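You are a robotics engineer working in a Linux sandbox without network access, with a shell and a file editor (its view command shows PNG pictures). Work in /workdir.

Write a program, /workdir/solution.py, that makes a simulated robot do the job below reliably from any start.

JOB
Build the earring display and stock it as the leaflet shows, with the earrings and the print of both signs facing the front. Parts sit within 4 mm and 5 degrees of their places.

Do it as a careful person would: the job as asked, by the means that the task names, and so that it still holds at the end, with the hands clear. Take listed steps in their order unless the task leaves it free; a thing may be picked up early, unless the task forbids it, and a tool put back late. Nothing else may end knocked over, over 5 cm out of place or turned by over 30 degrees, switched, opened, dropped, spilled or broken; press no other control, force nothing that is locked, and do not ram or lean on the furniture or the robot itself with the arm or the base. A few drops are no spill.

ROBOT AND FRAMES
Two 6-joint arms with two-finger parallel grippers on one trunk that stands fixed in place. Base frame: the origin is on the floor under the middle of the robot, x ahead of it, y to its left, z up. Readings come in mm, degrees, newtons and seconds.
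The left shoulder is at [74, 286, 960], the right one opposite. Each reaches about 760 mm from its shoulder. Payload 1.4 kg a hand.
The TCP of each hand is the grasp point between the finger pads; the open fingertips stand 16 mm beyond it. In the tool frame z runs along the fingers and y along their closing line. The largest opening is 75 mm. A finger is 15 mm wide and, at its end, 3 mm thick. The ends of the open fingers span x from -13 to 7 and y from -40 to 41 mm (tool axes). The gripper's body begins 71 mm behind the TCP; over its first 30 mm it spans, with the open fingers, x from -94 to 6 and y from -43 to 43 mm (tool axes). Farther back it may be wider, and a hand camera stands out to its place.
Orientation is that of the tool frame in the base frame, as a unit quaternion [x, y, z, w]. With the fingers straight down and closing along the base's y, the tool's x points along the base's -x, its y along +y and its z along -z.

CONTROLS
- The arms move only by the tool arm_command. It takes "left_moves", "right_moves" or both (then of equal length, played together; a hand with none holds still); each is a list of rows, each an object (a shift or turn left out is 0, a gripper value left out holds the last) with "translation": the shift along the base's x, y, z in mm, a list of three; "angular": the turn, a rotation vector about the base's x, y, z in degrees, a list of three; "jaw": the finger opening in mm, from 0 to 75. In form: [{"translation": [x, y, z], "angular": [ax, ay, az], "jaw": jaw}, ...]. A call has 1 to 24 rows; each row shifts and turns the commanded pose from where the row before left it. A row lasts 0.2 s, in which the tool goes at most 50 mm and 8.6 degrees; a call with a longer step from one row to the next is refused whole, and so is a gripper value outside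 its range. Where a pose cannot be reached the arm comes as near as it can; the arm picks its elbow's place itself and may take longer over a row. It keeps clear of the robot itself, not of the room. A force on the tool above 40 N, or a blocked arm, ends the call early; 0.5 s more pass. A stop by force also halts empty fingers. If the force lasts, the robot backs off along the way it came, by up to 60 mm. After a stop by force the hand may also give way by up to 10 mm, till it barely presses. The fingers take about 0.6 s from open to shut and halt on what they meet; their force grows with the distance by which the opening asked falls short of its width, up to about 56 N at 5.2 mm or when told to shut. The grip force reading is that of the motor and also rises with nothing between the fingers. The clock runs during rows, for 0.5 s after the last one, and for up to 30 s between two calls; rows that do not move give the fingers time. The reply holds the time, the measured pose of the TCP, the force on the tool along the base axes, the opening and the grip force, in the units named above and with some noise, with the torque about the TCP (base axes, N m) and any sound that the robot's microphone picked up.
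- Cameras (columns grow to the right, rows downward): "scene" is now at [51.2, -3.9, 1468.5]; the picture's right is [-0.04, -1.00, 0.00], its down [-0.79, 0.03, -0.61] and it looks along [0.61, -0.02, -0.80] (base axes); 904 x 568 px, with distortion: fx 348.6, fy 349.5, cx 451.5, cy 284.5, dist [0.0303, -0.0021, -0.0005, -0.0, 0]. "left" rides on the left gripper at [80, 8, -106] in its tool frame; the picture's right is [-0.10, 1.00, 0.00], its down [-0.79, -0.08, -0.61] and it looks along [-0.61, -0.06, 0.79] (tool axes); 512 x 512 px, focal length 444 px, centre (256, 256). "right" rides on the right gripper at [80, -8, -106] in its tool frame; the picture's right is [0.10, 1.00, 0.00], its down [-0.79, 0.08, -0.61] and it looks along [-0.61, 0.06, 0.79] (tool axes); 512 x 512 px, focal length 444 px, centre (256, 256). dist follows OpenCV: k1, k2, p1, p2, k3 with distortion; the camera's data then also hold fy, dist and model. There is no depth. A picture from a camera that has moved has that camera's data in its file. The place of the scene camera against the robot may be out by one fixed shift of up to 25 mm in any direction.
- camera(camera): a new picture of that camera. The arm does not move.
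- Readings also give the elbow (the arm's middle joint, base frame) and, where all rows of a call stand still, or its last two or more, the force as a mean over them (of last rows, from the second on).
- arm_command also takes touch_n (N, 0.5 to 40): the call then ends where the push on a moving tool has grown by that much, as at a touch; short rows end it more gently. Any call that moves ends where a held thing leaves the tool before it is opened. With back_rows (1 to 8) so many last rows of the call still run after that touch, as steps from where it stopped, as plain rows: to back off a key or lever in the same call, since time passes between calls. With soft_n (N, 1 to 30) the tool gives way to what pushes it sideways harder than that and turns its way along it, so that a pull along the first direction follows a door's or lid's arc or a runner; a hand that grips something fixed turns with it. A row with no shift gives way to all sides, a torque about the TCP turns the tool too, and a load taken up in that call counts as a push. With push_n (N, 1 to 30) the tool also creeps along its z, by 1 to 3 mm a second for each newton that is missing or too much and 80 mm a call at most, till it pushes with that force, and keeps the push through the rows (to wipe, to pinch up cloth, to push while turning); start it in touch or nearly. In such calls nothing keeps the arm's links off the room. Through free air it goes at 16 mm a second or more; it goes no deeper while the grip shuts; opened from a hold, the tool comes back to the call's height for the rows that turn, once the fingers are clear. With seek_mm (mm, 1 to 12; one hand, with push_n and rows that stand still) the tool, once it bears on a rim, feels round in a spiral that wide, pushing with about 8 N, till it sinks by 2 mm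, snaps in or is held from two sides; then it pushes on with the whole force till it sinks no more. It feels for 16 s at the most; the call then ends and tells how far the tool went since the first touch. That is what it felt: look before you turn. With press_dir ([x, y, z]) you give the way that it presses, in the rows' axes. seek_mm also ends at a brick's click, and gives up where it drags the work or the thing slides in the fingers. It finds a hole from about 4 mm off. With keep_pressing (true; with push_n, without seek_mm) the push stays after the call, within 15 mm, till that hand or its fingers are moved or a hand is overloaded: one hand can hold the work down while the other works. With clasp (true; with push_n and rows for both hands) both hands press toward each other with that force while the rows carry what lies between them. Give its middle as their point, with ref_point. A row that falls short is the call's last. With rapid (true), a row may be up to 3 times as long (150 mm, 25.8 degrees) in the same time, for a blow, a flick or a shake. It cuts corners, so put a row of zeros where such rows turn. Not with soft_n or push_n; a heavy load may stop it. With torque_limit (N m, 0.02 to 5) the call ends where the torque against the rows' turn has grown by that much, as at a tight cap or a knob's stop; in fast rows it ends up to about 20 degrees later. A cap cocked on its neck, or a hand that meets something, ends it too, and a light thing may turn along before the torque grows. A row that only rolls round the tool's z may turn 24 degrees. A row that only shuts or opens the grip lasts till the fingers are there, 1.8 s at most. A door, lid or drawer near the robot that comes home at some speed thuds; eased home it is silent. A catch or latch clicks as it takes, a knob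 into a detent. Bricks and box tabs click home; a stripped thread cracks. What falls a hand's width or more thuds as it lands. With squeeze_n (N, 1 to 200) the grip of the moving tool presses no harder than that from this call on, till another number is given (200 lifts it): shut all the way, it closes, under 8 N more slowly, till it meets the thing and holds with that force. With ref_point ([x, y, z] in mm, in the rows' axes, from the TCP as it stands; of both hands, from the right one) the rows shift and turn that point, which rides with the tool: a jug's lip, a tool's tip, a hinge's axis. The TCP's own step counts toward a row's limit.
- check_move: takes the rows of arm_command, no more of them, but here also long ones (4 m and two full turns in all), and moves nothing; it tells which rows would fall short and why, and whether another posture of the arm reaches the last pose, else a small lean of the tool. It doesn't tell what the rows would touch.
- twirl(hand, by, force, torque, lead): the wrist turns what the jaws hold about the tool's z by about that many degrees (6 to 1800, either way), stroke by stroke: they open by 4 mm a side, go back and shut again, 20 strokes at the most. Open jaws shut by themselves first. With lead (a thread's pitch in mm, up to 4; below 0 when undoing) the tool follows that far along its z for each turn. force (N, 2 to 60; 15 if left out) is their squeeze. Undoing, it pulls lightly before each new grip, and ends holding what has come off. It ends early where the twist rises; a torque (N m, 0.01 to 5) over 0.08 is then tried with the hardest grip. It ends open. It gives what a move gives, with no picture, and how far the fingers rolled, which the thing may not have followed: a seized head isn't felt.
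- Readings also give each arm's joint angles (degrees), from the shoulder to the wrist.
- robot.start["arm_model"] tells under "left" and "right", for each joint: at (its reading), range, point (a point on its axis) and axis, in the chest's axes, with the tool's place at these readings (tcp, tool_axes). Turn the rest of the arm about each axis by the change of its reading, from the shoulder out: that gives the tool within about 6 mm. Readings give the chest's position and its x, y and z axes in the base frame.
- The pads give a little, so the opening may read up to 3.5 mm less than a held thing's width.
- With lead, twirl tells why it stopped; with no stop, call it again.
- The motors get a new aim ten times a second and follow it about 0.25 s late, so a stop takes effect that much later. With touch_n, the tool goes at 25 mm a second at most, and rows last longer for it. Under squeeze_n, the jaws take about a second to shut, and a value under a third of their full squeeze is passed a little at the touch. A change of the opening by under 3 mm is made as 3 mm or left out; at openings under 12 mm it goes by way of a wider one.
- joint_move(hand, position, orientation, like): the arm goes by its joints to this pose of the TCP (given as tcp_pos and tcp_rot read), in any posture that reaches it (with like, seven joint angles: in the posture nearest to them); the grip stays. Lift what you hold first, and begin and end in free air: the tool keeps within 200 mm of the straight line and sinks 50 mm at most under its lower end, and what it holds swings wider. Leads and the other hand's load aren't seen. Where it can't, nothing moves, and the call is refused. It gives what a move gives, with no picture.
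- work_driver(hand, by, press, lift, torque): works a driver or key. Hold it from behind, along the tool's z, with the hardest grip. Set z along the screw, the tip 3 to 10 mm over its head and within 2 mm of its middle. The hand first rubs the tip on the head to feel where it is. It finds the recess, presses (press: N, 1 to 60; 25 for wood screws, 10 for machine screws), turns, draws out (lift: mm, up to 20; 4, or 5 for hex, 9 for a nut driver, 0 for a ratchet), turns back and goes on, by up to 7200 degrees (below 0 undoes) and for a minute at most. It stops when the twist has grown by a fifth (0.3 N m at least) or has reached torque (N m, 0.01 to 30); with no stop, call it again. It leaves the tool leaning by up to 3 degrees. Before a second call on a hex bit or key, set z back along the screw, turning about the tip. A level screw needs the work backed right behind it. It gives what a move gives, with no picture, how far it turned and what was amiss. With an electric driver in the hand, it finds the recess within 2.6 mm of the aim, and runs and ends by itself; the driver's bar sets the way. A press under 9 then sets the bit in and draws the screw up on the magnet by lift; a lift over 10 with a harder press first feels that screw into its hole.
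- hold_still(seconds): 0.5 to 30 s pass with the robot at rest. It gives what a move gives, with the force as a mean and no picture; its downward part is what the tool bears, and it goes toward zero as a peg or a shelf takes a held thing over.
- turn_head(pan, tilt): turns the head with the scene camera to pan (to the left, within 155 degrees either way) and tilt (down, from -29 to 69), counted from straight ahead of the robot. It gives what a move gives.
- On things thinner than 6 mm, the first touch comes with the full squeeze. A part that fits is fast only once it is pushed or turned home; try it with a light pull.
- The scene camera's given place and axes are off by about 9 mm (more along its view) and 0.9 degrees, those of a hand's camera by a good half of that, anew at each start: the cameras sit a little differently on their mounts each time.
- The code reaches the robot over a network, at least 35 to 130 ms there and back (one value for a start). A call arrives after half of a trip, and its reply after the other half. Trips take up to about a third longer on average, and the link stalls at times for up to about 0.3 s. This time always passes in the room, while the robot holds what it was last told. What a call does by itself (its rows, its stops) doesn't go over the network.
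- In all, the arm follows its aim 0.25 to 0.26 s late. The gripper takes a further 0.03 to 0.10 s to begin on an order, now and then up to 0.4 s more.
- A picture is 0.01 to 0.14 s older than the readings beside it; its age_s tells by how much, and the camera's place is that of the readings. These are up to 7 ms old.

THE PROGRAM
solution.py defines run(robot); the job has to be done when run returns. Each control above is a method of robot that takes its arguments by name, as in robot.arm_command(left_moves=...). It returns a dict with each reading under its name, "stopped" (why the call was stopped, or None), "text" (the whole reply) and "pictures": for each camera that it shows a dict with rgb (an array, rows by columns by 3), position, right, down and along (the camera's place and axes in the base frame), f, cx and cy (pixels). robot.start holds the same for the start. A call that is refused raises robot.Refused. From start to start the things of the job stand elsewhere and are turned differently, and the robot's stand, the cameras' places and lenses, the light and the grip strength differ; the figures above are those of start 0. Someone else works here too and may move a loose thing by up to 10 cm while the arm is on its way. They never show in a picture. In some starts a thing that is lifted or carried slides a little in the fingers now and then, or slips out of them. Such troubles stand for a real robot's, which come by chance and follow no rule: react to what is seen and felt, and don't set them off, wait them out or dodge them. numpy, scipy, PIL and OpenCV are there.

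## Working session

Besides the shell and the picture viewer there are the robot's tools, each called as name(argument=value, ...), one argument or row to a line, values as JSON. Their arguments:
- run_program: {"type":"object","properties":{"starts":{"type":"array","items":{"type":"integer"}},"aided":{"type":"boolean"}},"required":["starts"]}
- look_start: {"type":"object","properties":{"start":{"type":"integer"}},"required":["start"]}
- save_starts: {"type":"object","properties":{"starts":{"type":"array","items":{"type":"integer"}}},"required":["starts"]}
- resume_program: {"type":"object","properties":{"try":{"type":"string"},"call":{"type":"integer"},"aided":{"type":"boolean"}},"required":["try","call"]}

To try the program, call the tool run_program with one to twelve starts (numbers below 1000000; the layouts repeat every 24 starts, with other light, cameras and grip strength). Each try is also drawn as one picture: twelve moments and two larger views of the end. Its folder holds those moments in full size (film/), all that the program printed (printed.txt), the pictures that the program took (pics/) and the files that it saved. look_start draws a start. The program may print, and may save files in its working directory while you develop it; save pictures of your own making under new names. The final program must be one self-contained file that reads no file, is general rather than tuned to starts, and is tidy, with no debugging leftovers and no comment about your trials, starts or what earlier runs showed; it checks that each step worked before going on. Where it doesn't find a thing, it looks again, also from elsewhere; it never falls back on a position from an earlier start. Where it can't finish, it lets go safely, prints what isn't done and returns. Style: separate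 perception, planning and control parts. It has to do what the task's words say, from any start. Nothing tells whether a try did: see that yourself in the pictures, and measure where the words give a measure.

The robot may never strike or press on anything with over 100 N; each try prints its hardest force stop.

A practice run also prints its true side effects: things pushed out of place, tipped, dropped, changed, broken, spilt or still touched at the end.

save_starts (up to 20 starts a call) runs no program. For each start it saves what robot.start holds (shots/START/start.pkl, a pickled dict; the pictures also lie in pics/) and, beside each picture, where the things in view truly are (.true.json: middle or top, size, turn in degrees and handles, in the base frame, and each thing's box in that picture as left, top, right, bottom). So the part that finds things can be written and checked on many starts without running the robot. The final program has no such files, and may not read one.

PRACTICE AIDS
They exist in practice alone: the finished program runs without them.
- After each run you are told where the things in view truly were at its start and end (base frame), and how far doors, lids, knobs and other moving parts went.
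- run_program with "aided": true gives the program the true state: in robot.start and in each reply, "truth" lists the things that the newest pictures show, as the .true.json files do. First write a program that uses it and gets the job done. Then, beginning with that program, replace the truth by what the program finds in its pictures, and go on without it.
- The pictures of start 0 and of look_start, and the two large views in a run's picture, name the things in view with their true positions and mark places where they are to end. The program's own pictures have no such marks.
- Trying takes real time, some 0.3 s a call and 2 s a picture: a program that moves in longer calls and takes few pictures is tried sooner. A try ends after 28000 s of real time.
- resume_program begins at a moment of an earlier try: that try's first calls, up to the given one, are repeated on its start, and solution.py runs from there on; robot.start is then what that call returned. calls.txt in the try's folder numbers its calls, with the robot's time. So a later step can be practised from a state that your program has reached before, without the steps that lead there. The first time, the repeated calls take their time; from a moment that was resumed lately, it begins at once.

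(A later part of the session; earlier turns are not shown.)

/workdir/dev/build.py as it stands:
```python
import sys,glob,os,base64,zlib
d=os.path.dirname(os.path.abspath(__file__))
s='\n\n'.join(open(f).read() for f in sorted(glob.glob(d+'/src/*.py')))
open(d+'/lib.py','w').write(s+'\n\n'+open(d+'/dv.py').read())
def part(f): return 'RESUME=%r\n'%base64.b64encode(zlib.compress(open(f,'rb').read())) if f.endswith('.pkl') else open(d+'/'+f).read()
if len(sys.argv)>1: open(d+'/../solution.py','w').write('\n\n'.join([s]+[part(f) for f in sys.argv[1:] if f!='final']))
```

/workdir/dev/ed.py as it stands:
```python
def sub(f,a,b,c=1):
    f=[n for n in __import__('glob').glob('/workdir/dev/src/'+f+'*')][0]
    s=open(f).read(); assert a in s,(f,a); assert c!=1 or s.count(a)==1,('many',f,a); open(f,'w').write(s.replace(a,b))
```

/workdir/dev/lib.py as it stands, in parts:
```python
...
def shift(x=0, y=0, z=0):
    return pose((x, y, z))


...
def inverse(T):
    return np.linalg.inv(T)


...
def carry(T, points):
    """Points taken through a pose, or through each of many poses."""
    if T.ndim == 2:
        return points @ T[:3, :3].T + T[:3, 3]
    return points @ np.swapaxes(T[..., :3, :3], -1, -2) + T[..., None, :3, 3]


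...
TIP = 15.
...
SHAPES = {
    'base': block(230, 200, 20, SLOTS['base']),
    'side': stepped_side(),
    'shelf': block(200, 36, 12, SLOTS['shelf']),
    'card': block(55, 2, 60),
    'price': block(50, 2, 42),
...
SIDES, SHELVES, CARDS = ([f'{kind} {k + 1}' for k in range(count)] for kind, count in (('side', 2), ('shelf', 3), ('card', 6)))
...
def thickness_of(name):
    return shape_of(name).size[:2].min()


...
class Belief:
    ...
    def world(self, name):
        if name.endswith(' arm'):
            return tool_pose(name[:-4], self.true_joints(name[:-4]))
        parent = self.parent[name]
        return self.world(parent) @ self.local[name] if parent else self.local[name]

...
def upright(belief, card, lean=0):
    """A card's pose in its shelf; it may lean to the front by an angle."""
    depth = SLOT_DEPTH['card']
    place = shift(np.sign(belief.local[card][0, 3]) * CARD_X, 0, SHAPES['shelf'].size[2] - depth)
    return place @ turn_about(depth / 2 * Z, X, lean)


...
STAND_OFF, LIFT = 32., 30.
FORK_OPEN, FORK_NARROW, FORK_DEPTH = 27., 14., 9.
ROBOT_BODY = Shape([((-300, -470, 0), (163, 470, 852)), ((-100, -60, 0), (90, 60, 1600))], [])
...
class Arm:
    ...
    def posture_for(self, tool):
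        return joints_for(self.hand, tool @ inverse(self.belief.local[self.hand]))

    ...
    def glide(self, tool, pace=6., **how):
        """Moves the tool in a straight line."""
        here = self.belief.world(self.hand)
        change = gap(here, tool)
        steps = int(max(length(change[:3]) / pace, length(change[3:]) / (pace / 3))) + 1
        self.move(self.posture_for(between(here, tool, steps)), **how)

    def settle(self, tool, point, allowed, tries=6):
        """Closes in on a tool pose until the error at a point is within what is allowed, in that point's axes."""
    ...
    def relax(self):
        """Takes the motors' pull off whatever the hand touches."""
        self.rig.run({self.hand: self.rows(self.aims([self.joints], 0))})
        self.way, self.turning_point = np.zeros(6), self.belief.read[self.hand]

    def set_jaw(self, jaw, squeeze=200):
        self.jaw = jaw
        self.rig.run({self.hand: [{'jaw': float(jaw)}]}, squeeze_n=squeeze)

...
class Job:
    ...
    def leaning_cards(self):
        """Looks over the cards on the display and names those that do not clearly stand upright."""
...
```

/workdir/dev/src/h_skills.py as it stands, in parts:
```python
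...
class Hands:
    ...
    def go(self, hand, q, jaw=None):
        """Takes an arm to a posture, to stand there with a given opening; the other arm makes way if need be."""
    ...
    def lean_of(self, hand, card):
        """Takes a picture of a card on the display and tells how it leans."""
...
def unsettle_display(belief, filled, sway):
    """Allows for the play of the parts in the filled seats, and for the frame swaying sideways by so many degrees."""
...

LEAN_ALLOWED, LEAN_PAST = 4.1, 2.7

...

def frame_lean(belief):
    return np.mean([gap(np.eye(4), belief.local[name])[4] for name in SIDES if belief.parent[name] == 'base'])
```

```bash
cd /workdir/dev; cat ed.py; cat > /tmp/e1.py <<'EOF'
import re,sys
sys.path.insert(0,'/workdir/dev')
from ed import sub
f='/workdir/dev/src/h_skills.py'
s=open(f).read()
a=s.index('LEAN_ALLOWED, LEAN_PAST'); b=s.index('def frame_lean')
s=s[:a]+'''LEAN_ALLOWED = 4.1


class Righting:
    """Stands a leaning card up between two fingers, slowly and with no touch on the display.

    A card leans as far as its foot lets it.  Tipped right back, its foot slides to the front of the
    slot; brought forward from there, it comes to rest upright against the slot's front wall.
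    """

    def __init__(self, hands, card, hand, fork):
        self.hands, self.belief, self.card, self.hand, self.fork = hands, hands.belief, card, hand, fork
        self.arm, self.slant = hands.arms[hand], FORK_DEPTH * abs(fork[2, 1])

    def place(self):
        return self.belief.world(self.belief.parent[self.card]) @ upright(self.belief, self.card)

    def lean(self):
        return self.hands.lean_of(self.hand, self.card)

    def offset(self):
        """How far behind the upright card's top the middle between the fingers lies."""
        top = SHAPES['card'].size[2] - FORK_DEPTH / 2
        return carry(inverse(self.place()) @ self.belief.world(self.hand) @ inverse(self.fork), top * Z)[1]

    def forced(self, way):
        """The least lean to one side that the finger on the other side forces; at the top, a millimetre makes a degree."""
        return way * self.offset() - (self.arm.opening - self.slant - thickness_of(self.card)) / 2

    def set_gap(self, width):
        self.arm.set_jaw(width + self.slant, squeeze=5)

    def creep(self, back):
        self.arm.creep(back * self.place()[:3, 1])

    def straddle(self):
        self.hands.go(self.hand, self.arm.posture_for(shift(z=STAND_OFF) @ self.place() @ self.fork), FORK_OPEN + self.slant)
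        unsettle_display(self.belief, self.hands.filled, .5)
        for height in (FORK_DEPTH + 7, 0):
            self.lean()
            tool = shift(z=height) @ self.place() @ self.fork
            self.arm.glide(tool, 4)
            self.arm.settle(tool, tool @ shift(z=TIP), np.array([5, 1.5, 2.5, 3, 3, 2]), 4)
            self.arm.relax()

    def run(self):
        self.straddle()
        for attempt in range(3):
            lean = self.lean()
            if lean is not None and abs(lean) < LEAN_ALLOWED or lean is None and attempt:
                break
            for _ in range(2):
                if abs(miss := -.75 * (lean or 0) - self.offset()) > .6:
                    self.creep(miss)
            self.set_gap(FORK_NARROW)
            self.push(1, 4.5)
            self.push(-1, -1 + .5 * attempt)
            self.set_gap(FORK_OPEN)
            self.hands.say('      open')
        self.arm.glide(shift(z=STAND_OFF) @ self.belief.world(self.hand), 4)

    def push(self, way, goal):
        """Pushes the card's top to the back (1) or the front (-1) until it leans to that side by the goal."""
        for _ in range(14):
            lean = self.lean()
            self.hands.say('      pushed', self.forced(way))
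            if self.forced(way) > goal or lean is not None and -way * lean > goal:
                return
            self.creep(way * np.clip(goal - 3.5 - self.forced(way), 1, 3.5))


'''+s[b:]
open(f,'w').write(s)
sub('f_p','FORK_OPEN, FORK_NARROW, FORK_DEPTH = 27., 14., 9.','FORK_OPEN, FORK_NARROW, FORK_DEPTH = 25., 8.5, 9.')
EOF
python3 /tmp/e1.py; cat q5.py; cat src/i_sliding.py; cat src/f_workplace.py
```

```text
def sub(f,a,b,c=1):
    f=[n for n in __import__('glob').glob('/workdir/dev/src/'+f+'*')][0]
    s=open(f).read(); assert a in s,(f,a); assert c!=1 or s.count(a)==1,('many',f,a); open(f,'w').write(s.replace(a,b))
from lib import *
import glob
for run in sys.argv[1:]:
    f=sorted(glob.glob('/workdir/runs/%s/b[0-9]*.pkl'%run))[-1]
    B=object.__new__(Belief); B.__dict__=pickle.load(open(f,'rb'))
    fence=Shape([((900,-2000,0),(2000,2000,2000))],[]); out=[]
    for c in CARDS:
        cost,hand,fork=choose_fork(B,fence,c); out.append('%s%.1f%s'%(hand[0],cost,str((fork[:2,2]*57).round().astype(int))))
    print(run,B.spot('base').round(),' '.join(out))
# ======================================================================================
# Control: sliding the base and the card rest over the table
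# ======================================================================================

RIM_JAW = 31.
FRICTION = {'base': 17., 'card rest': 5.}
CLIMB = {'base': 4.5, 'card rest': 8.}


class Hauling:
    """Slides a thing that a hand has hold of, piece by piece, leading the arm by the friction that it learns."""

    def __init__(self, hands, hand, name, pusher=None):
        """A hand that only pushes is not held down by the thing; 'pusher' is the pose in which it is to stay."""
        self.hands, self.belief, self.hand, self.arm, self.name = hands, hands.belief, hand, hands.arms[hand], name
        self.hold, self.friction, self.chunk, self.sink = self.belief.relative(hand, name), FRICTION[name], 5, None
        if pusher is not None:
            self.hold, self.friction, self.chunk, self.sink = pusher, 3., 3, 1.5

    def along(self, path, allowed=7):
        belief, name = self.belief, self.name
        passed, stalls = 0, 0
        for _ in range(len(path) // self.chunk + 8):
            off = length(stride(belief.spot(name), path[passed:passed + 2 * self.chunk]))
            passed += off.argmin()
            if off.min() > 35 or stalls > 1:
                break
            if passed == len(path) - 1 and off[-1] < allowed:
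                return
            before = belief.spot(name)
            self.slide_to(path[min(passed + self.chunk, len(path) - 1)])
            stalls += length(stride(before, belief.spot(name))) < 3
        if length(stride(belief.spot(name), path[-1])) > 3 * allowed:
            raise Slipped(f'the {name} does not follow the hand')

    def slide_to(self, goal):
        belief, name, hand = self.belief, self.name, self.hand
        start = belief.spot(name)
        way = stride(start, goal)
        heading = way / length(way)
        shares = np.r_[0, 0, np.linspace(0, 1, int(length(way) / 5) + 2)[1:], 1, 1]
        efforts = np.r_[.5, np.ones(len(shares) - 2), 0]
        load = self.friction * np.r_[heading[:2], 0, 0, 0, 1.2 * GYRATION * heading[2]]
        with contextlib.suppress(Blocked, Slipped):
            tools = belief.on_table(start + np.outer(shares, way / STRIDE)) @ shift(z=-(self.sink or 0)) @ self.hold
            self.arm.bear(tools, np.outer(efforts, load), belief.world(name)[:3, 3])
        self.arm.relax()
        belief.local[name] = flat(spot_of(belief.world(hand) @ inverse(self.hold)))
        belief.loosen(name, lying(3, 2))
        seen = self.hands.look([hand], name)
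        slip = carry(belief.relative(hand, name), TIP * Z) - carry(self.hold, TIP * Z)
        lag = stride(belief.spot(name), goal)
        self.hands.say('   slide', way, 'lag', lag, 'F', float(self.friction), 'slip', slip, self.arm.opening)
        if not seen:
            raise Setback(f'the {name} is not at the hand')
        if length(slip) > 15 or slip[2] > CLIMB[name]:
            raise Slipped(f'the {name} has slipped in the hand')
        self.hold = shift(*slip[:2]) @ self.hold
        if self.sink is not None:
            self.sink = np.clip(self.sink + .6 * slip[2], 0, 6)
        self.friction = np.clip(self.friction + .25 * lag @ heading, 3, 23)


class Sliding:
    """Brings the base and the card rest to where the arms can work at them."""

    def __init__(self, hands):
        self.hands, self.belief = hands, hands.belief

    def move_base(self, path):
        hands, belief = self.hands, self.belief
        for _ in range(10):
            off = length(stride(belief.spot('base'), path))
            if off[-1] < 21:
                return
            if off.min() > 30:
                break
            path = path[min(off.argmin(), len(path) - 3):]
            hand, grip, count = choose_hold(belief, hands.fence, 'base', rim_grips(), 40, path)
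            hands.say('RIM', hand, count, len(path), grip[:3, 3], grip[:3, 2])
            hands.park(OTHER[hand])
            self.pinch_rim(hand, grip)
            try:
                with contextlib.suppress(Slipped):
                    Hauling(hands, hand, 'base').along(path[:count])
            finally:
                hands.withdraw(hand, RIM_JAW)
        raise Setback('the base does not get to its place')

    def pinch_rim(self, hand, grip):
        """Sinks one finger into a long slot of the base and shuts the jaws on the rim beside it."""
        hands, belief, arm = self.hands, self.belief, self.hands.arms[hand]

        def tool(height):
            return shift(z=height) @ belief.world('base') @ grip

        hands.go(hand, arm.posture_for(tool(40)), RIM_JAW)
        belief.loosen('base', lying(2, .8))
        for _ in range(4):
            for height in (22, RIM_BITE + 4):
                if not hands.look([hand], 'base'):
                    raise Setback('the base is not where it was')
                arm.glide(tool(height))
            arm.settle(tool(height), tool(height) @ shift(z=TIP), np.array([2, .7, 1.5, 1.5, 1.5, 1]), 4)
            arm.glide(tool(-1), 3, free=False)
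            hands.look([hand], 'base')
            hands.say('   rim', gap(grip, belief.relative(hand, 'base')))
            if belief.relative(hand, 'base')[2, 3] < grip[2, 3] + 3:
                arm.set_jaw(0)
                if abs(arm.opening - (RIM_TO - RIM_FROM)) < 3:
                    return
                arm.set_jaw(RIM_JAW)
            arm.glide(tool(22), free=False)
        raise Setback('the finger does not find the slot of the base')

    def draw_rest(self, goal):
        """Draws the card rest near by one of its cards."""
        hands, belief = self.hands, self.belief
        card = handle_of_rest(belief)
        cost, hand, grip = choose_grip(belief, hands.fence, card, [belief.on_table(goal) @ belief.local[card]])
        hands.say('DRAW', card, hand, cost, grip[:3, 3], grip[:3, 2])
        if not np.isfinite(cost):
            raise Setback('no grip on the card rest is in reach')
        hands.park(OTHER[hand])
        hands.close_on(card, hand, grip)
        try:
            Hauling(hands, hand, 'card rest').along(path_through(belief.spot('card rest'), goal), 8)
        finally:
            hands.withdraw(hand, thickness_of(card) + JAW_PLAY)

    def push_rest(self, goal):
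        """Pushes the card rest back by its front face."""
        hands, belief = self.hands, self.belief
        path = path_through(belief.spot('card rest'), goal)
        hand, hold, count = choose_hold(belief, hands.fence, 'card rest', pushers(), 0, path)
        hands.say('PUSH', hand, count, len(path), hold[:3, 3], hold[:3, 2])
        arm = hands.arms[hand]
        hands.go(hand, arm.posture_for(belief.world('card rest') @ shift(0, -12, 30) @ hold), 0)
        belief.loosen('card rest', lying(2, .8))
        for away in (10, 4, -1):
            if not hands.look([hand], 'card rest'):
                raise Setback('the card rest is not where it was')
            arm.glide(belief.world('card rest') @ shift(y=-away) @ hold, free=away > 0)
        with contextlib.suppress(Slipped):
            Hauling(hands, hand, 'card rest', hold).along(path[:count], 12)
        arm.glide(shift(z=30) @ belief.world(hand) @ shift(z=-15), free=False)
# ======================================================================================
# Planning: bringing the work within reach
# ======================================================================================
# The base, and the signs at the back of the card rest, may come beyond the reach of an upright hand.

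FACING = -90.
GYRATION = 130.
STRIDE = np.array([1, 1, GYRATION * RAD])
SIGN_REACH = 480.
PULL_LEAD = 50.
RIM_FROM, RIM_TO, RIM_BITE = SIDE_X + 3.5, 115., 10.


def overhang(bench, name, spots):
    return bench.beyond_front(carry(flat(spots), shape_of(name).footprint())).max(-1)


def nearer_hand(belief, name):
    return min(HANDS, key=lambda hand: length(belief.world(name)[:3, 3] - ROOT[hand]))


def handle_of_rest(belief):
    """The card by which the card rest is drawn near: the one nearest to its middle."""
    cards = [name for name in CARDS if belief.parent[name] == 'card rest']
    return min(cards, key=lambda name: length(belief.local[name][:2, 3]), default=None)


def drawn_spots(belief):
    return np.array([spot_of(belief.world('card rest') @ shift(y=-pull)) for pull in range(0, 166, 15)])


def choose_drawn_spot(belief, bench, seat):
    """How far to draw the card rest toward the robot for a part at its back to go into its seat."""
    spots = drawn_spots(belief)
    cost = np.arange(len(spots)) / 8 + ((overhang(bench, 'card rest', spots) - 45).clip(0) / 22) ** 2
    cost += (20 - apart('card rest', spots, 'base', belief.spot('base'))).clip(0) ** 2 / 8
    cost += [min(seat.best_grip(belief.moved('card rest', spot), bench.fence)[0], 40 + off)
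             for spot, off in zip(spots, length(spots - likely_drawn_spot(belief)) / 10)]
    return spots[cost.argmin()]


def likely_drawn_spot(belief):
    spots, root = drawn_spots(belief), ROOT[nearer_hand(belief, 'card rest')]
    headers = (flat(spots) @ belief.local['header'])[:, :2, 3]
    return spots[np.abs(length(headers - root[:2]) - SIGN_REACH).argmin()]


def choose_workplace(belief, bench, seats):
    """The spot for the base at which every seat is well within the reach of the hand that fetches its part."""
    near = likely_drawn_spot(belief)
    spots = grid(np.arange(355, 481, 15), np.arange(-160, 161, 15), FACING + np.arange(-12, 13, 3))
    gaps = np.min([apart('base', spots, 'card rest', belief.spot('card rest')), apart('base', spots, 'card rest', near),
                   apart('base', spots, 'side rest', belief.spot('side rest')) - 25], axis=0)
    over = overhang(bench, 'base', spots)
    able = (gaps > 18) & (gaps < 130) & (over < 65)
    if not able.any():
        raise Setback('the table has no room for the base within reach')
    spots, cost = spots[able], ((over + 8).clip(0) / 16)[able] ** 1.5 + ((30 - gaps).clip(0) / 6)[able] ** 2
    plan, stocker = belief.moved('base', spots[cost.argmin()]), nearer_hand(belief, 'card rest')
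    for seat in seats:
        if seat.name == handle_of_rest(belief):
            plan = plan.moved('card rest', near)
        hand = stocker if plan.parent[seat.name] == 'card rest' else OTHER[stocker]
        cost = cost + seat_costs(plan, bench.fence, hand, seat, spots)
        plan.put(seat.name, seat.parent, inverse(plan.world(seat.parent)) @ seat.placed(plan), np.zeros(6))
    return spots[cost.argmin()]


def seat_costs(belief, fence, hand, seat, spots):
    """How awkward it is for a hand to fill a seat, for each of many spots of the base."""
    def space_of(name):
        return Space(belief, hand, fence, ignore={seat.name, *belief.things()} - set(belief.family(name)) | {seat.name}, alone=True)

    grips, costs = grips_for(seat.kind)
    if seat.kind != 'shelf':
        costs = awkwardness(space_of(seat.name), thickness_of(seat.name), fetching(belief, seat.name, grips), costs / 3)
    display, best = space_of('base'), np.full(len(spots), 9. if seat.kind in ('shelf', 'card') else 60.)
    for seat.end in (-1, 1):
        stages = delivering(seat.goals(belief), grips)
        room = np.min([display.room(*hand_cloud(tools, thickness_of(seat.name) + play)) for tools, play in stages], axis=0)
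        able = np.flatnonzero(np.isfinite(costs) & (room > 4))
        tools = inverse(belief.world('base')) @ np.array([tools[able] for tools, _ in stages])
        slack = display.reach(belief.on_table(spots)[:, None, None] @ tools).min(1)
        best = np.minimum(best, (costs[able] + 40 / (slack - 1).clip(2) + (3 - slack).clip(0)).min(1, initial=99))
    return best


def slide_path(belief, bench, goal):
    """Spots that take the base to its goal, clear of the rests and of as many shelves as may be, turning near the robot."""
    start = belief.spot('base')
    others = [name for name in belief.things() if belief.parent[name] == 'table' and name != 'base']
    swing = wrap(goal[2] - start[2])
    best = None
    for swing in [swing] + [swing - 360 * np.sign(swing)] * int(abs(swing) > 150):
        end = np.r_[goal[:2], start[2] + swing]
        vias, scatter = np.linspace(start, end, 4)[1:3], np.array([50, 50, 10 + abs(swing) / 3])
        for _ in range(6):
            trials = vias + np.r_[np.zeros((1, 2, 3)), RANDOM.normal(0, 1, (120, 2, 3)) * scatter]
            keys = [np.tile(start, (len(trials), 1)), trials[:, 0], trials[:, 1], np.tile(end, (len(trials), 1))]
            paths = np.concatenate([np.linspace(a, b, 12, axis=1)[:, 1:] for a, b in zip(keys, keys[1:])], 1)
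            steps = np.diff(paths, axis=1, prepend=keys[0][:, None]) * STRIDE
            bother = 1 + ((overhang(bench, 'base', paths) - 30).clip(0) / 15) ** 2
            cost = (np.abs(steps[..., 2]) * (paths[..., 0] - 490).clip(0) / 40).sum(1)
            for name in others:
                room = apart('base', paths, name, belief.spot(name))
                if kind_of(name) == 'shelf':
                    cost += 12 * (15 - room.min(1)).clip(0, 20)
                else:
                    bother += ((20 - room).clip(0) / 6) ** 2
            cost += (length(steps) * bother).sum(1)
            vias, scatter = trials[cost.argmin()], scatter * .6
        if best is None or cost.min() < best[0]:
            best = cost.min(), [start, *vias, end]
    return path_through(*best[1])


def path_through(*spots):
    keys = np.array(spots) * STRIDE
    return np.vstack([keys[0]] + [dots(a, b, 8)[1:] for a, b in zip(keys, keys[1:])]) / STRIDE


def stride(spot, goals):
    """The slide from a spot to others, with the turn told as the way that a thing's rim goes."""
    way = goals - spot
    way[..., 2] = wrap(way[..., 2])
    return way * STRIDE


def in_the_way(belief, name, spots, path):
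    """How much nearer than it should a shelf lies to the base's path, and to its goal."""
    along = np.min([apart(name, spots, 'base', spot) for spot in path[::-3]], axis=0)
    return np.maximum(10 - along, 22 - apart(name, spots, 'base', path[-1]))


def parking_spots(belief, bench, name, path):
    """Spots on the bare table where a shelf is out of the base's way and easy to pick up again, the best first."""
    spots = grid(np.arange(300, 621, 10), np.arange(-500, 560, 15), FACING + np.array([0, -15, 15, -30, 30, 70, 90, 110]))
    room = bench.room(carry(flat(spots), shape_of(name).footprint(25))).min(-1)
    spots, room = spots[room > 0], room[room > 0]
    room = np.minimum(room + 12, 12 - in_the_way(belief, name, spots, path))
    for other in belief.things():
        if belief.parent[other] == 'table' and other not in (name, 'base'):
            room = np.minimum(room, apart(name, spots, other, belief.spot(other)) - 6)
    turned = np.abs(wrap(spots[:, 2] - belief.spot(name)[2], 180))
    reach = np.min([((length(spots[:, :2] - ROOT[hand][:2]) - 400).clip(0) / 60) ** 2
                    + 2 * (hand == nearer_hand(belief, 'card rest')) for hand in HANDS], axis=0)
    spots = spots[room > 12][(30 / room.clip(1, 30) + turned / 60 + reach)[room > 12].argsort()]
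    return spots[np.unique(np.geomspace(1, len(spots), 40).astype(int)) - 1] if len(spots) else spots


def rim_grips():
    """Tool poses, in the base's axes, with one finger in a long slot and the other one outside."""
    grips = np.array([pinch(np.array([way * (RIM_FROM + RIM_TO) / 2, SIDE_Y + along, 20 - RIM_BITE]), tilt, X, flip)
                      for way in (-1, 1) for along in (-52, -26, 0, 26, 52) for tilt in range(-45, 46, 9) for flip in (1, -1)])
    points, radii = hand_cloud(grips, RIM_TO - RIM_FROM)
    sunk = (points[..., 2] - radii < 23) & (np.abs(points[..., 0]) - radii < RIM_TO - 5)
    in_slot = (np.abs(points[..., 1] - SIDE_Y) < 66) & (np.abs(points[..., 0]) - radii > RIM_FROM - 6.2)
    return grips[(in_slot | ~sunk).all(1) & ((points[..., 2] - radii).min(1) > 18 - RIM_BITE - 2)]


def pushers():
    """Tool poses, in the card rest's axes, with the back of a finger at the middle of its front face."""
    point = np.array([0, -SHAPES['card rest'].size[1] / 2 - 4.5, 7])
    return np.array([pinch(point, tilt, Y, flip) for tilt in range(-24, 25, 8) for flip in (1, -1)])


def choose_hold(belief, fence, name, holds, opening, path):
    """The hand and hold that can take a thing farthest along its path, and how many spots far."""
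    choices = []
    for hand in HANDS:
        space = Space(belief, hand, fence, ignore=[name], alone=True)
        # The motors' aim runs ahead of a hand that pulls, and it too has to keep clear of the robot.
        space.solids.append((ROBOT_BODY, shift(x=-PULL_LEAD * (path[-1, 0] < path[0, 0]))))
        tools = belief.on_table(path)[:, None] @ holds
        postures = joints_for(hand, tools)
        slack = np.minimum.accumulate(np.minimum(space.slack(postures), space.reach(shift(z=35) @ tools)), axis=0)
        counts = (slack > 12).sum(0)
        last = counts - 1, np.arange(len(holds))
        comfort = np.minimum(slack[last], 25) / 8 + np.minimum(room_to_body(hand, postures[last], opening), 130) / 25
        for k in np.argsort(-counts - comfort)[:60]:
            if counts[k] > 1:
                free = np.minimum.accumulate(space.clearance(postures[:counts[k]:2, k], opening)) > 7
                count = min(counts[k], 2 * free.sum())
                choices.append((count + comfort[k], hand, holds[k], count))
    choices = [choice for choice in choices if choice[3] > 1]
    if not choices:
        raise Setback(f'no hold on the {name} is in reach')
    return max(choices, key=lambda choice: choice[0])[1:]
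```

```bash
cd /workdir/dev; cat src/c_belief.py src/e_survey.py
```

```text
# ======================================================================================
# Perception: what is believed about the robot and the things
# ======================================================================================

JOINT_OFFSET_SPREAD = np.array([.9, .9, 1.4, 2.2, 1.8, 2.3])
TOOL_SPREAD = np.array([1.3, 1.3, 1.3, .25, .25, .25])
MOUNT_SPREAD = np.array([4, 4, 4, .3, .3, .3])
BACKLASH = np.array([.1, 0, 0, 0, .05, .05])
PLAY = np.array([.13, .07, .07, .15, .15, .2])
FLEX = np.array([.06, .06, .08, .5, .5, .5]) / 1000
FORCE_SPREAD = np.array([1.2, 1.2, 2.5])
SCENE_SPREAD = np.array([12, 12, 14, .7, .7, .7])
BENCH_HEIGHT, BENCH_SPREAD = 740., 6.


def lying(place, yaw):
    """Spread of a thing that lies flat on the table."""
    return np.array([place, place, .03, .01, .01, yaw])


# How much each kind of part moves in its seat when the display is touched.
SHIFTINESS = {'base': lying(.15, .05), 'side': [.15, .3, .05, .05, .5, .1], 'shelf': [.4, .4, .1, .02, .05, .15],
              'card': [.2, .1, .05, .7, .05, .1], 'price': [.1, .1, .05, .3, .05, .1], 'header': [.5, .3, .1, .5, .05, .1]}


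class Belief:
    """A tree of poses with one joint Gaussian error (an extended Kalman filter).

    The six numbers of '<hand> arm' are the offsets of its joint readings.  '<hand>' is the
    tool, whose own small error fades as the arm moves, and '<hand> camera' rides on it.
    """

    def __init__(self):
        self.parent, self.local, self.rows = {}, {}, {}
        self.cov = np.zeros((0, 0))
        self.read, self.offset, self.lost_motion, self.opening = {}, {}, {}, {}
        self.put('table', None, shift(z=BENCH_HEIGHT), [0, 0, BENCH_SPREAD, 0, 0, 0])
        self.put('head', None, np.eye(4), np.zeros(6))
        self.put('scene camera', 'head', np.eye(4), SCENE_SPREAD)
        for hand in HANDS:
            self.offset[hand], self.lost_motion[hand] = np.zeros(6), np.zeros(6)
            self.put(f'{hand} arm', None, np.eye(4), JOINT_OFFSET_SPREAD)
            self.put(hand, f'{hand} arm', np.eye(4), TOOL_SPREAD)
            self.put(f'{hand} camera', hand, MOUNT[hand], MOUNT_SPREAD)

    def copy(self):
        twin = object.__new__(Belief)
        twin.__dict__ = {key: value.copy() for key, value in self.__dict__.items()}
        return twin

    def adopt(self, other):
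        self.__dict__ = other.__dict__

    def things(self):
        return [name for name in self.parent if kind_of(name) in SHAPES]

    def riders(self, name):
        """Everything that stands in, or is held by, the named thing or hand."""
        direct = [other for other in self.things() if self.parent[other] == name]
        return direct + [rider for other in direct for rider in self.riders(other)]

    def family(self, name):
        """The thing that stands on the table or is in a hand, with all that rides on it."""
        while self.parent[name] not in ('table', *HANDS):
            name = self.parent[name]
        return [name] + self.riders(name)

    def true_joints(self, hand):
        q = self.read[hand]
        return q + self.offset[hand] + sag(hand, q) + self.lost_motion[hand]

    def as_read(self, hand, q):
        return q - self.offset[hand] - sag(hand, q)

    def world(self, name):
        if name.endswith(' arm'):
            return tool_pose(name[:-4], self.true_joints(name[:-4]))
        parent = self.parent[name]
        return self.world(parent) @ self.local[name] if parent else self.local[name]

    def spot(self, name):
        return spot_of(self.world(name))

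    def on_table(self, spots):
        return flat(spots, self.local['table'][2, 3])

    def relative(self, name, frame):
        return inverse(self.world(frame)) @ self.world(name)

    def sensitivity(self, name, frame=None):
        """How the pose, absolute or against a frame, changes with the whole state."""
        if frame:
            return self.sensitivity(name) - transfer(self.relative(name, frame)) @ self.sensitivity(frame)
        parent = self.parent[name]
        J = transfer(self.local[name]) @ self.sensitivity(parent) if parent else np.zeros((6, len(self.cov)))
        J[:, self.rows[name]] = jacobian(name[:-4], self.true_joints(name[:-4])) if name.endswith(' arm') \
            else np.eye(6)
        return J

    def spread(self, name, frame=None):
        J = self.sensitivity(name, frame)
        return np.sqrt(np.einsum('ij,jk,ik->i', J, self.cov, J).clip(0))

    def put(self, name, parent, local, spread):
        """Sets a pose afresh, forgetting what was known of it."""
        if name not in self.rows:
            self.rows[name] = slice(len(self.cov), len(self.cov) + 6)
            self.cov = np.pad(self.cov, (0, 6))
        self.parent[name], self.local[name] = parent, local
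        self.cov[self.rows[name]] = self.cov[:, self.rows[name]] = 0
        self.loosen(name, spread)

    def loosen(self, name, spread, about=(0, 0, 0)):
        """Allows for a thing having shifted, and turned about a point of its own."""
        root = transfer(inverse(pose(about))) * spread
        self.cov[self.rows[name], self.rows[name]] += root @ root.T

    def allow_slip(self, name, amount):
        """Allows for a held thing having slid and turned between the pads."""
        across = X if kind_of(name) == 'side' else Y
        self.loosen(name, amount * np.r_[.6 - .55 * across, .1 + 1.2 * across], inverse(self.local[name])[:3, 3])

    def loosen_together(self, changes):
        """Allows for several things having made these changes in step."""
        change = np.zeros(len(self.cov))
        for name, own in changes.items():
            change[self.rows[name]] = own
        self.cov += np.outer(change, change)

    def strain(self, hand, point):
        """Allows for the arm having bent under a change of the force at a point."""
        bending = FLEX[:, None] * leverage(hand, self.true_joints(hand), point)[:, :3] * FORCE_SPREAD
        self.loosen_joints(hand, np.c_[bending, np.diag(PLAY)])
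        self.loosen(hand, .3 * TOOL_SPREAD)

    def loosen_joints(self, hand, changes):
        root = jacobian(hand, self.true_joints(hand)) @ changes
        self.cov[self.rows[hand], self.rows[hand]] += root @ root.T

    def hand_over(self, name, parent):
        """Hangs a thing on another parent without moving it."""
        F = np.eye(len(self.cov))
        F[self.rows[name]] = self.sensitivity(name, parent)
        self.local[name], self.parent[name] = self.relative(name, parent), parent
        self.cov = F @ self.cov @ F.T

    def moved(self, name, spot):
        """The belief as it would be with a thing lying elsewhere."""
        twin = self.copy()
        twin.parent[name], twin.local[name] = 'table', flat(spot)
        return twin

    def swap_ends(self, name):
        """Calls the other end of a symmetrical thing its right one."""
        signs = np.ones(len(self.cov))
        signs[self.rows[name]] = -1, -1, 1, -1, -1, 1
        self.local[name], self.cov = self.local[name] @ turn(Z, 180), self.cov * np.outer(signs, signs)

    def set_joints(self, hand, q):
        step = q - self.read.get(hand, q)
        self.read[hand] = q
        self.lost_motion[hand] = np.clip(self.lost_motion[hand] - step, -BACKLASH, BACKLASH)
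        moved = max(0, length(step) - .1)
        keep = np.exp(-moved / 40 - .03 * min(moved, 1))
        self.local[hand] = nudge(keep * gap(np.eye(4), self.local[hand]))
        self.cov[self.rows[hand]] *= keep
        self.cov[:, self.rows[hand]] *= keep
        self.loosen(hand, TOOL_SPREAD * np.sqrt(1 - keep ** 2))
        self.loosen_joints(hand, np.diag(keep * np.minimum(np.abs(step), PLAY)))

    def changed(self, change):
        twin = self.copy()
        for name, rows in self.rows.items():
            if name.endswith(' arm'):
                twin.offset[name[:-4]] = self.offset[name[:-4]] + change[rows]
            elif np.abs(change[rows]).max() > 1e-6:
                twin.local[name] = self.local[name] @ nudge(change[rows])
        return twin

    def cov_root(self):
        values, vectors = np.linalg.eigh(self.cov)
        return (vectors * np.sqrt(values.clip(0)))[:, values > 1e-7]

    def sighted(self, name, spot, camera):
        """Takes in that a camera sees a thing lie at a spot; that spot shares in the camera's error."""
        self.put(name, 'table', flat(spot), lying(100, 20))
        eye = self.relative(camera, name)[:3, 3]
        J = self.sensitivity(name, camera)
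        self.take_in(np.vstack([J[:2] - np.outer(eye[:2] / eye[2], J[2]), J[5]]), np.zeros(3), (3, 3, 1.4))

    def take_in(self, J, surprise, spread):
        """Takes in measurements that change by J with the state and are off what was believed by a surprise."""
        gain = np.linalg.solve(J @ self.cov @ J.T + np.diag(np.square(spread)), J @ self.cov).T
        self.cov = self.cov - gain @ J @ self.cov
        self.adopt(self.changed(gain @ surprise))
# ======================================================================================
# Perception: surveying the table with the scene camera
# ======================================================================================

GRAIN = 2.
MAP_CORNER, MAP_SHAPE = np.array([900., 700.]), (350, 700)
LOOSE_THINGS = ['card rest', 'side rest', 'base', *SHELVES]
IN_REST = {'side': [.3, .6, .1, .1, .6, .2], 'other': [.6, .3, .1, 1.5, .1, .4]}


def map_places(cells):
    return MAP_CORNER - GRAIN * cells


def map_cells(points):
    return (MAP_CORNER - points[..., :2]) / GRAIN


def loose_shelves(belief):
    return [name for name in SHELVES if belief.parent[name] == 'table']


def stencil(kind):
    """A filter that answers to a thing seen from above: to its dark slots, or to a rest's dark outline."""
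    shape = SHAPES[kind]
    steps = GRAIN * np.arange(-(length(shape.size) // (2 * GRAIN) + 8), length(shape.size) // (2 * GRAIN) + 9)

    def box(x, y, width, depth, grown=0):
        across, along = (np.clip((size / 2 + grown - np.abs(steps + middle)) / GRAIN + .5, 0, 1)
                         for middle, size in ((x, width), (y, depth)))
        return np.outer(across, along)

    whole = (0, 0, *shape.size[:2])
    if kind in SLOTS:
        dark = sum(box(*slot) / np.sqrt(box(*slot).sum()) for slot in SLOTS[kind])
        light = box(*whole, -3) - sum(box(*slot, 4) for slot in SLOTS[kind]).clip(0, 1)
        return (dark / dark.sum() - 1.5 * light / light.sum()).astype(np.float32)
    dark, light = box(*whole) - box(*whole, -10), box(*whole, 12) - box(*whole)
    return (dark / dark.sum() - light / light.sum()).astype(np.float32)


class Survey:
    """One picture of the scene camera, and a map of the table made from it."""

    def __init__(self, belief, picture):
        self.belief = belief
        head = pose(picture['position'], np.c_[picture['right'], picture['down'], picture['along']])
        head[:3, :3] = Rotation.from_matrix(head[:3, :3]).as_matrix()
        belief.loosen('scene camera', SCENE_SPREAD * min(.3, .05 + length(gap(belief.local['head'], head)[3:]) / 60))
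        belief.local['head'] = head
        focal, centre, rgb = picture['f'], (picture['cx'], picture['cy']), np.ascontiguousarray(picture['rgb'])
        lens, plain = (np.array([[focal, 0, centre[0]], [0, fy, centre[1]], [0, 0, 1]]) for fy in (picture.get('fy', focal), focal))
        rgb = cv2.undistort(rgb, lens, np.array(picture.get('dist', np.zeros(5)), float), None, plain)
        self.view = View(belief, 'scene', rgb, focal, centre, rgb.shape[1::-1])

    def colours_at(self, points):
        pixels = self.view.project(carry(inverse(self.belief.world(self.view.frame)), points))
        return cv2.remap(self.view.image, pixels.astype(np.float32), None, cv2.INTER_LINEAR, borderMode=cv2.BORDER_REPLICATE)

    def from_above(self, height):
        """The logarithm of each colour, mapped for a plane at a height over the table."""
        places = map_places(np.moveaxis(np.indices(MAP_SHAPE), 0, -1))
        return np.log(15 + self.colours_at(np.dstack([places, np.full(MAP_SHAPE, self.belief.world('table')[2, 3] + height)])))

    def proposals(self, kind, count=8):
        """The spots that look most like a kind of thing."""
        light = self.from_above(SHAPES[kind].size[2] * (1 if kind in SLOTS else .5))[..., 1]
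        if kind in SLOTS:
            feature = cv2.morphologyEx(light, cv2.MORPH_BLACKHAT, np.ones((7, 7), np.uint8)).clip(0, .35)
        else:
            feature = (np.percentile(light, 75) - light).clip(.35, .9).astype(np.float32)
        pattern = cv2.GaussianBlur(stencil(kind), (0, 0), .8)
        yaws = np.arange(0, 360 if kind == 'base' else 180, 2.5)
        middle = (len(pattern) - 1) / 2
        turned = (cv2.warpAffine(pattern, cv2.getRotationMatrix2D((middle, middle), yaw, 1), pattern.shape) for yaw in yaws)
        scores = np.array([cv2.filter2D(feature, -1, kernel, borderType=cv2.BORDER_REPLICATE) for kernel in turned])
        best, spots = scores.max(0), []
        for _ in range(count):
            cell = np.array(np.unravel_index(best.argmax(), MAP_SHAPE))
            spots.append(np.r_[map_places(cell), yaws[scores[:, cell[0], cell[1]].argmax()]])
            cv2.circle(best, cell[::-1].tolist(), 12, -9., -1)
        return spots

    def fit(self, belief, name):
        names = belief.family(name)
        return Fit(belief, lambda guess: dots_of_things(guess, [self.view], names))

    def in_place(self, name):
        """Whether a thing still is about where it was last seen."""
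        trial = self.belief.copy()
        trial.loosen(name, lying(2, .7))
        return self.fit(trial, name).share() > .45

    def search(self, name, others):
        """Looks for a thing all over the table, where none of the others is."""
        belief, kind, trials = self.belief, kind_of(name), []
        spots = [spot for spot in self.proposals(kind, 12)
                 if all(apart(name, spot, other, belief.spot(other)) > -8 for other in others)]
        for spot, spin in itertools.product(spots[:2], {'shelf': [0], 'card rest': [0, 90, 180, 270]}.get(kind, [0, 180])):
            trial = belief.copy()
            trial.sighted(name, spot + (0, 0, spin), self.view.frame)
            trial.loosen(name, lying(6, 3) * (kind not in SLOTS))
            for part, rest, place in SUPPLY:
                if rest == name and part not in trial.parent:
                    trial.put(part, rest, place, IN_REST.get(kind_of(part), IN_REST['other']))
            trials.append(trial)
        if name in belief.parent and belief.riders(name):
            trials.append(belief.copy())
            trials[-1].loosen(name, lying(45, 4))
        best = max((self.fit(trial, name) for trial in trials), key=Fit.share, default=None)
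        self.note(name, best, spots)
        if best is None or best.share() < .42:
            return False
        belief.adopt(best.belief)
        belief.loosen(name, lying(2, .7))
        return True

    def note(self, *args):
        pass

    def locate(self):
        """Brings the places of all that lies on the table up to date, and tells what was not found."""
        lying_about = [name for name in LOOSE_THINGS if self.belief.parent.get(name, 'table') == 'table']
        found = [name for name in lying_about if name in self.belief.parent and self.in_place(name)]
        for name in lying_about:
            if name not in found and self.search(name, found):
                found.append(name)
        return [name for name in lying_about if name not in found]

    def card_colours(self):
        """The two greenest cards are teal, the two reddest pink."""
        face = grid(np.arange(-22, 23, 4), (-1,), np.arange(24, 57, 4))
        colours = self.colours_at(np.array([carry(self.belief.world(card), face) for card in CARDS]))
        redness = np.median(np.log((colours[..., 0] + 15) / (colours[..., 1] + 15)), axis=1)
        return {CARDS[k]: colour for k, colour in zip(redness.argsort(), ('teal', 'teal', 'white', 'white', 'pink', 'pink'))}

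    def bench(self):
        belief, logs = self.belief, self.from_above(0)
        points = np.vstack([carry(belief.world(name), grid(*shape_of(name).bounds.T)) for name in belief.things()])
        (front, right, _), (back, left, _) = points.min(0), points.max(0)
        (first_row, first), (_, last) = map_cells(np.array([[front + 15, left], [front, right]])).clip(0, None).astype(int)
        # The light drops most at the lower rim of the table's front edge.
        light = np.median(logs.mean(2)[first_row:, first:last], axis=1)
        edge = map_places(first_row + 3 + (light[:-6] - light[6:]).argmax())[0] + 12
        smooth = cv2.GaussianBlur(logs, (0, 0), 1)
        busy = np.hypot(*np.gradient(smooth, axis=(0, 1))).max(2) > .045
        for name in loose_shelves(belief):
            outline = map_cells(carry(belief.world(name), shape_of(name).footprint() * (1.15, 2.1, 1)))
            busy &= cv2.fillConvexPoly(np.ones(MAP_SHAPE, np.uint8), outline[:, ::-1].astype(np.int32), 0) > 0
        (far_row, beside), (near_row, _) = map_cells(np.array([[back - 30, left + 25], [edge + 15, 0]])).clip(0, None).astype(int)
        left += 25 + GRAIN * np.argmax(np.r_[busy[far_row:near_row, beside::-1].sum(0) > 3, True])
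        return Bench(min(edge, front), back, left, right, belief.world('table')[2, 3], busy)


class Bench:
    """The patch of table that the job's things take up.  All that lies beyond it is to be left alone."""

    def __init__(self, front, back, left, right, top, busy):
        self.front, self.left, self.right = front, left, right
        self.free = GRAIN * cv2.distanceTransform((~busy).astype(np.uint8), cv2.DIST_L2, 3)
        self.fence = Shape([((back + 25, -2000, 0), (2000, 2000, 2000)), ((290, -2000, 0), (2000, right - 105, 1300)),
                            ((330, self.left, 0), (2000, 2000, top + 90))], [])

    def beyond_front(self, points):
        return self.front - points[..., 0]

    def room(self, points):
        """How far points are from the end of the bare table."""
        rows, columns = np.moveaxis(map_cells(points).astype(int).clip(0, np.subtract(MAP_SHAPE, 1)), -1, 0)
        return np.min([self.free[rows, columns] - 2, -self.beyond_front(points),
                       self.left - points[..., 1], points[..., 1] - self.right], axis=0)
```

```bash
cd /workdir/dev; cat > /tmp/e1.py <<'EOF'
import sys
sys.path.insert(0,'/workdir/dev')
from ed import sub
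sub('f_p',"""    stages = [(shift(z=height) @ here @ poses, 0) for height in (0, STAND_OFF)]
""","""    stages = [(shift(z=height) @ here @ poses, 3) for height in (0, STAND_OFF)]
""")
sub('f_p',"FORK_NARROW - FORK_OPEN) for roll in (-11, 11)]","FORK_NARROW + 3 - FORK_OPEN) for roll in (-11, 11)]")
sub('f_p',"np.abs(cases[:, 0]) / 20 + cases[:, 2] / 20)","np.abs(cases[:, 0]) / 25 + cases[:, 2] / 60)")
sub('j_j','''        return [card for card in CARDS if leans[card] is None or abs(leans[card]) > LEAN_ALLOWED]''','''        return {card: lean or 0 for card, lean in leans.items() if lean is None or abs(lean) > LEAN_ALLOWED}''')
sub('j_j','''            cards = sorted(self.leaning_cards(), key=lambda card: -self.belief.world(card)[2, 3])
            if not cards:
                return
            for card in cards:
''','''            leans = self.leaning_cards()
            if not leans:
                return
            for card in sorted(leans, key=lambda card: (leans[card] < 0, -self.belief.world(card)[2, 3])):
''')
EOF
python3 /tmp/e1.py; python3 build.py dv.py rec.py; time python3 q5.py 031_start33 030_start52 028_start50 028_start27 028_start31 027_start5 027_start32; grep -n "Setback\|BAD" -B3 ../runs/028_start27/say.txt | cut -c1-200 | head -50
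```

```text
031_start33 [423.   9. -93.] l1.8[ 0 19] r2.0[-8 19] r1.8[ 0 16] r1.7[0 4] l1.8[ 0 19] l1.7[ 0 16]
030_start52 [393. -53. -90.] r2.0[ 0 19] r1.8[ 0 19] r1.7[ 0 19] r1.7[ 0 19] r2.0[0 4] r1.9[ 0 19]
028_start50 [434.  36. -93.] l2.2[ 0 19] l2.8[16 19] l1.9[ 0 19] l2.0[ 0 19] l1.8[ 0 19] l1.8[ 0 19]
028_start27 [424. -40. -91.] r2.5[-16  19] r1.9[ 0 19] r2.0[ 0 19] r1.9[ 0 19] r2.1[0 4] r2.1[ 0 19]
028_start31 [384. -40. -93.] l2.3[ 8 19] r2.0[ 0 19] r2.1[ 0 19] r1.9[ 0 19] r2.0[0 0] r2.3[ 0 19]
027_start5 [410.  49. -91.] linf[-37   0] linf[-37   0] l1.7[ 0 12] l1.9[0 0] l1.9[ 0 19] l1.5[0 8]
027_start32 [427.  46. -89.] l1.8[ 0 19] l2.4[16 19] l2.0[ 0 19] l2.0[0 4] l1.8[ 0 19] l1.9[ 0 19]
21-94    slide [-14.1,5.9,17.8] lag [-5.,1.3,1.1] F 22.98 slip [0.5,2.1,-0.5] 26.90
22-97    slide [-9.7,1.6,40.4] lag [-1.2,0.8,3.6] F 23.00 slip [0.1,1.1,-0.6] 26.90
23-100    slide [-5.9,1.2,42.9] lag [-0.3,1.3,7.7] F 23.00 slip [0.,1.6,0.8] 26.90
24:103   look 0.16 s2.5 base=0.16/78 BAD
25-103    slide [-4.1,1.6,39.1] lag [-7.4,-55.5,-26.8] F 23.00 slip [0.5,0.3,13.3] 0.00
26:Setback: the base is not at the hand.
--
33-128    slide [-5.,-2.,38.4] lag [-0.4,-0.9,7.5] F 19.14 slip [0.1,-0.2,1.2] 26.90
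34-131    slide [-3.5,-1.6,38.7] lag [-1.5,-3.9,10.1] F 21.02 slip [-0.3,4.1,3.1] 27.20
35-134    slide [-4.6,-4.7,41.3] lag [-1.2,3.,8.9] F 23.00 slip [0.3,-3.1,3.2] 27.20
36:137   look 0.05 s2.9 base=0.05/57 BAD
37-137    slide [-4.3,2.2,40.1] lag [21.8,-53.4,-16.8] F 23.00 slip [0.8,0.9,12.6] 0.00
38:Setback: the base is not at the hand.
--
45-160    slide [-1.7,-2.3,37.7] lag [-1.2,0.5,10.8] F 19.73 slip [0.,3.6,4.9] 26.90
46-162 RIM left 17 17 [-101.8,34.2,25.7] [-0.,0.6,-0.8]
47-175    rim [-2.3,1.9,-0.5,-0.2,-0.3,0.]
48:179   look 0.10 s2.8 base=0.10/50 BAD
49-179    slide [-14.3,-3.2,38.6] lag [-28.5,13.3,-17.7] F 17.00 slip [-1.1,-0.7,10.2] 0.00
50:Setback: the base is not at the hand.
real	0m5.669s
user	0m5.536s
sys	0m0.250s
```

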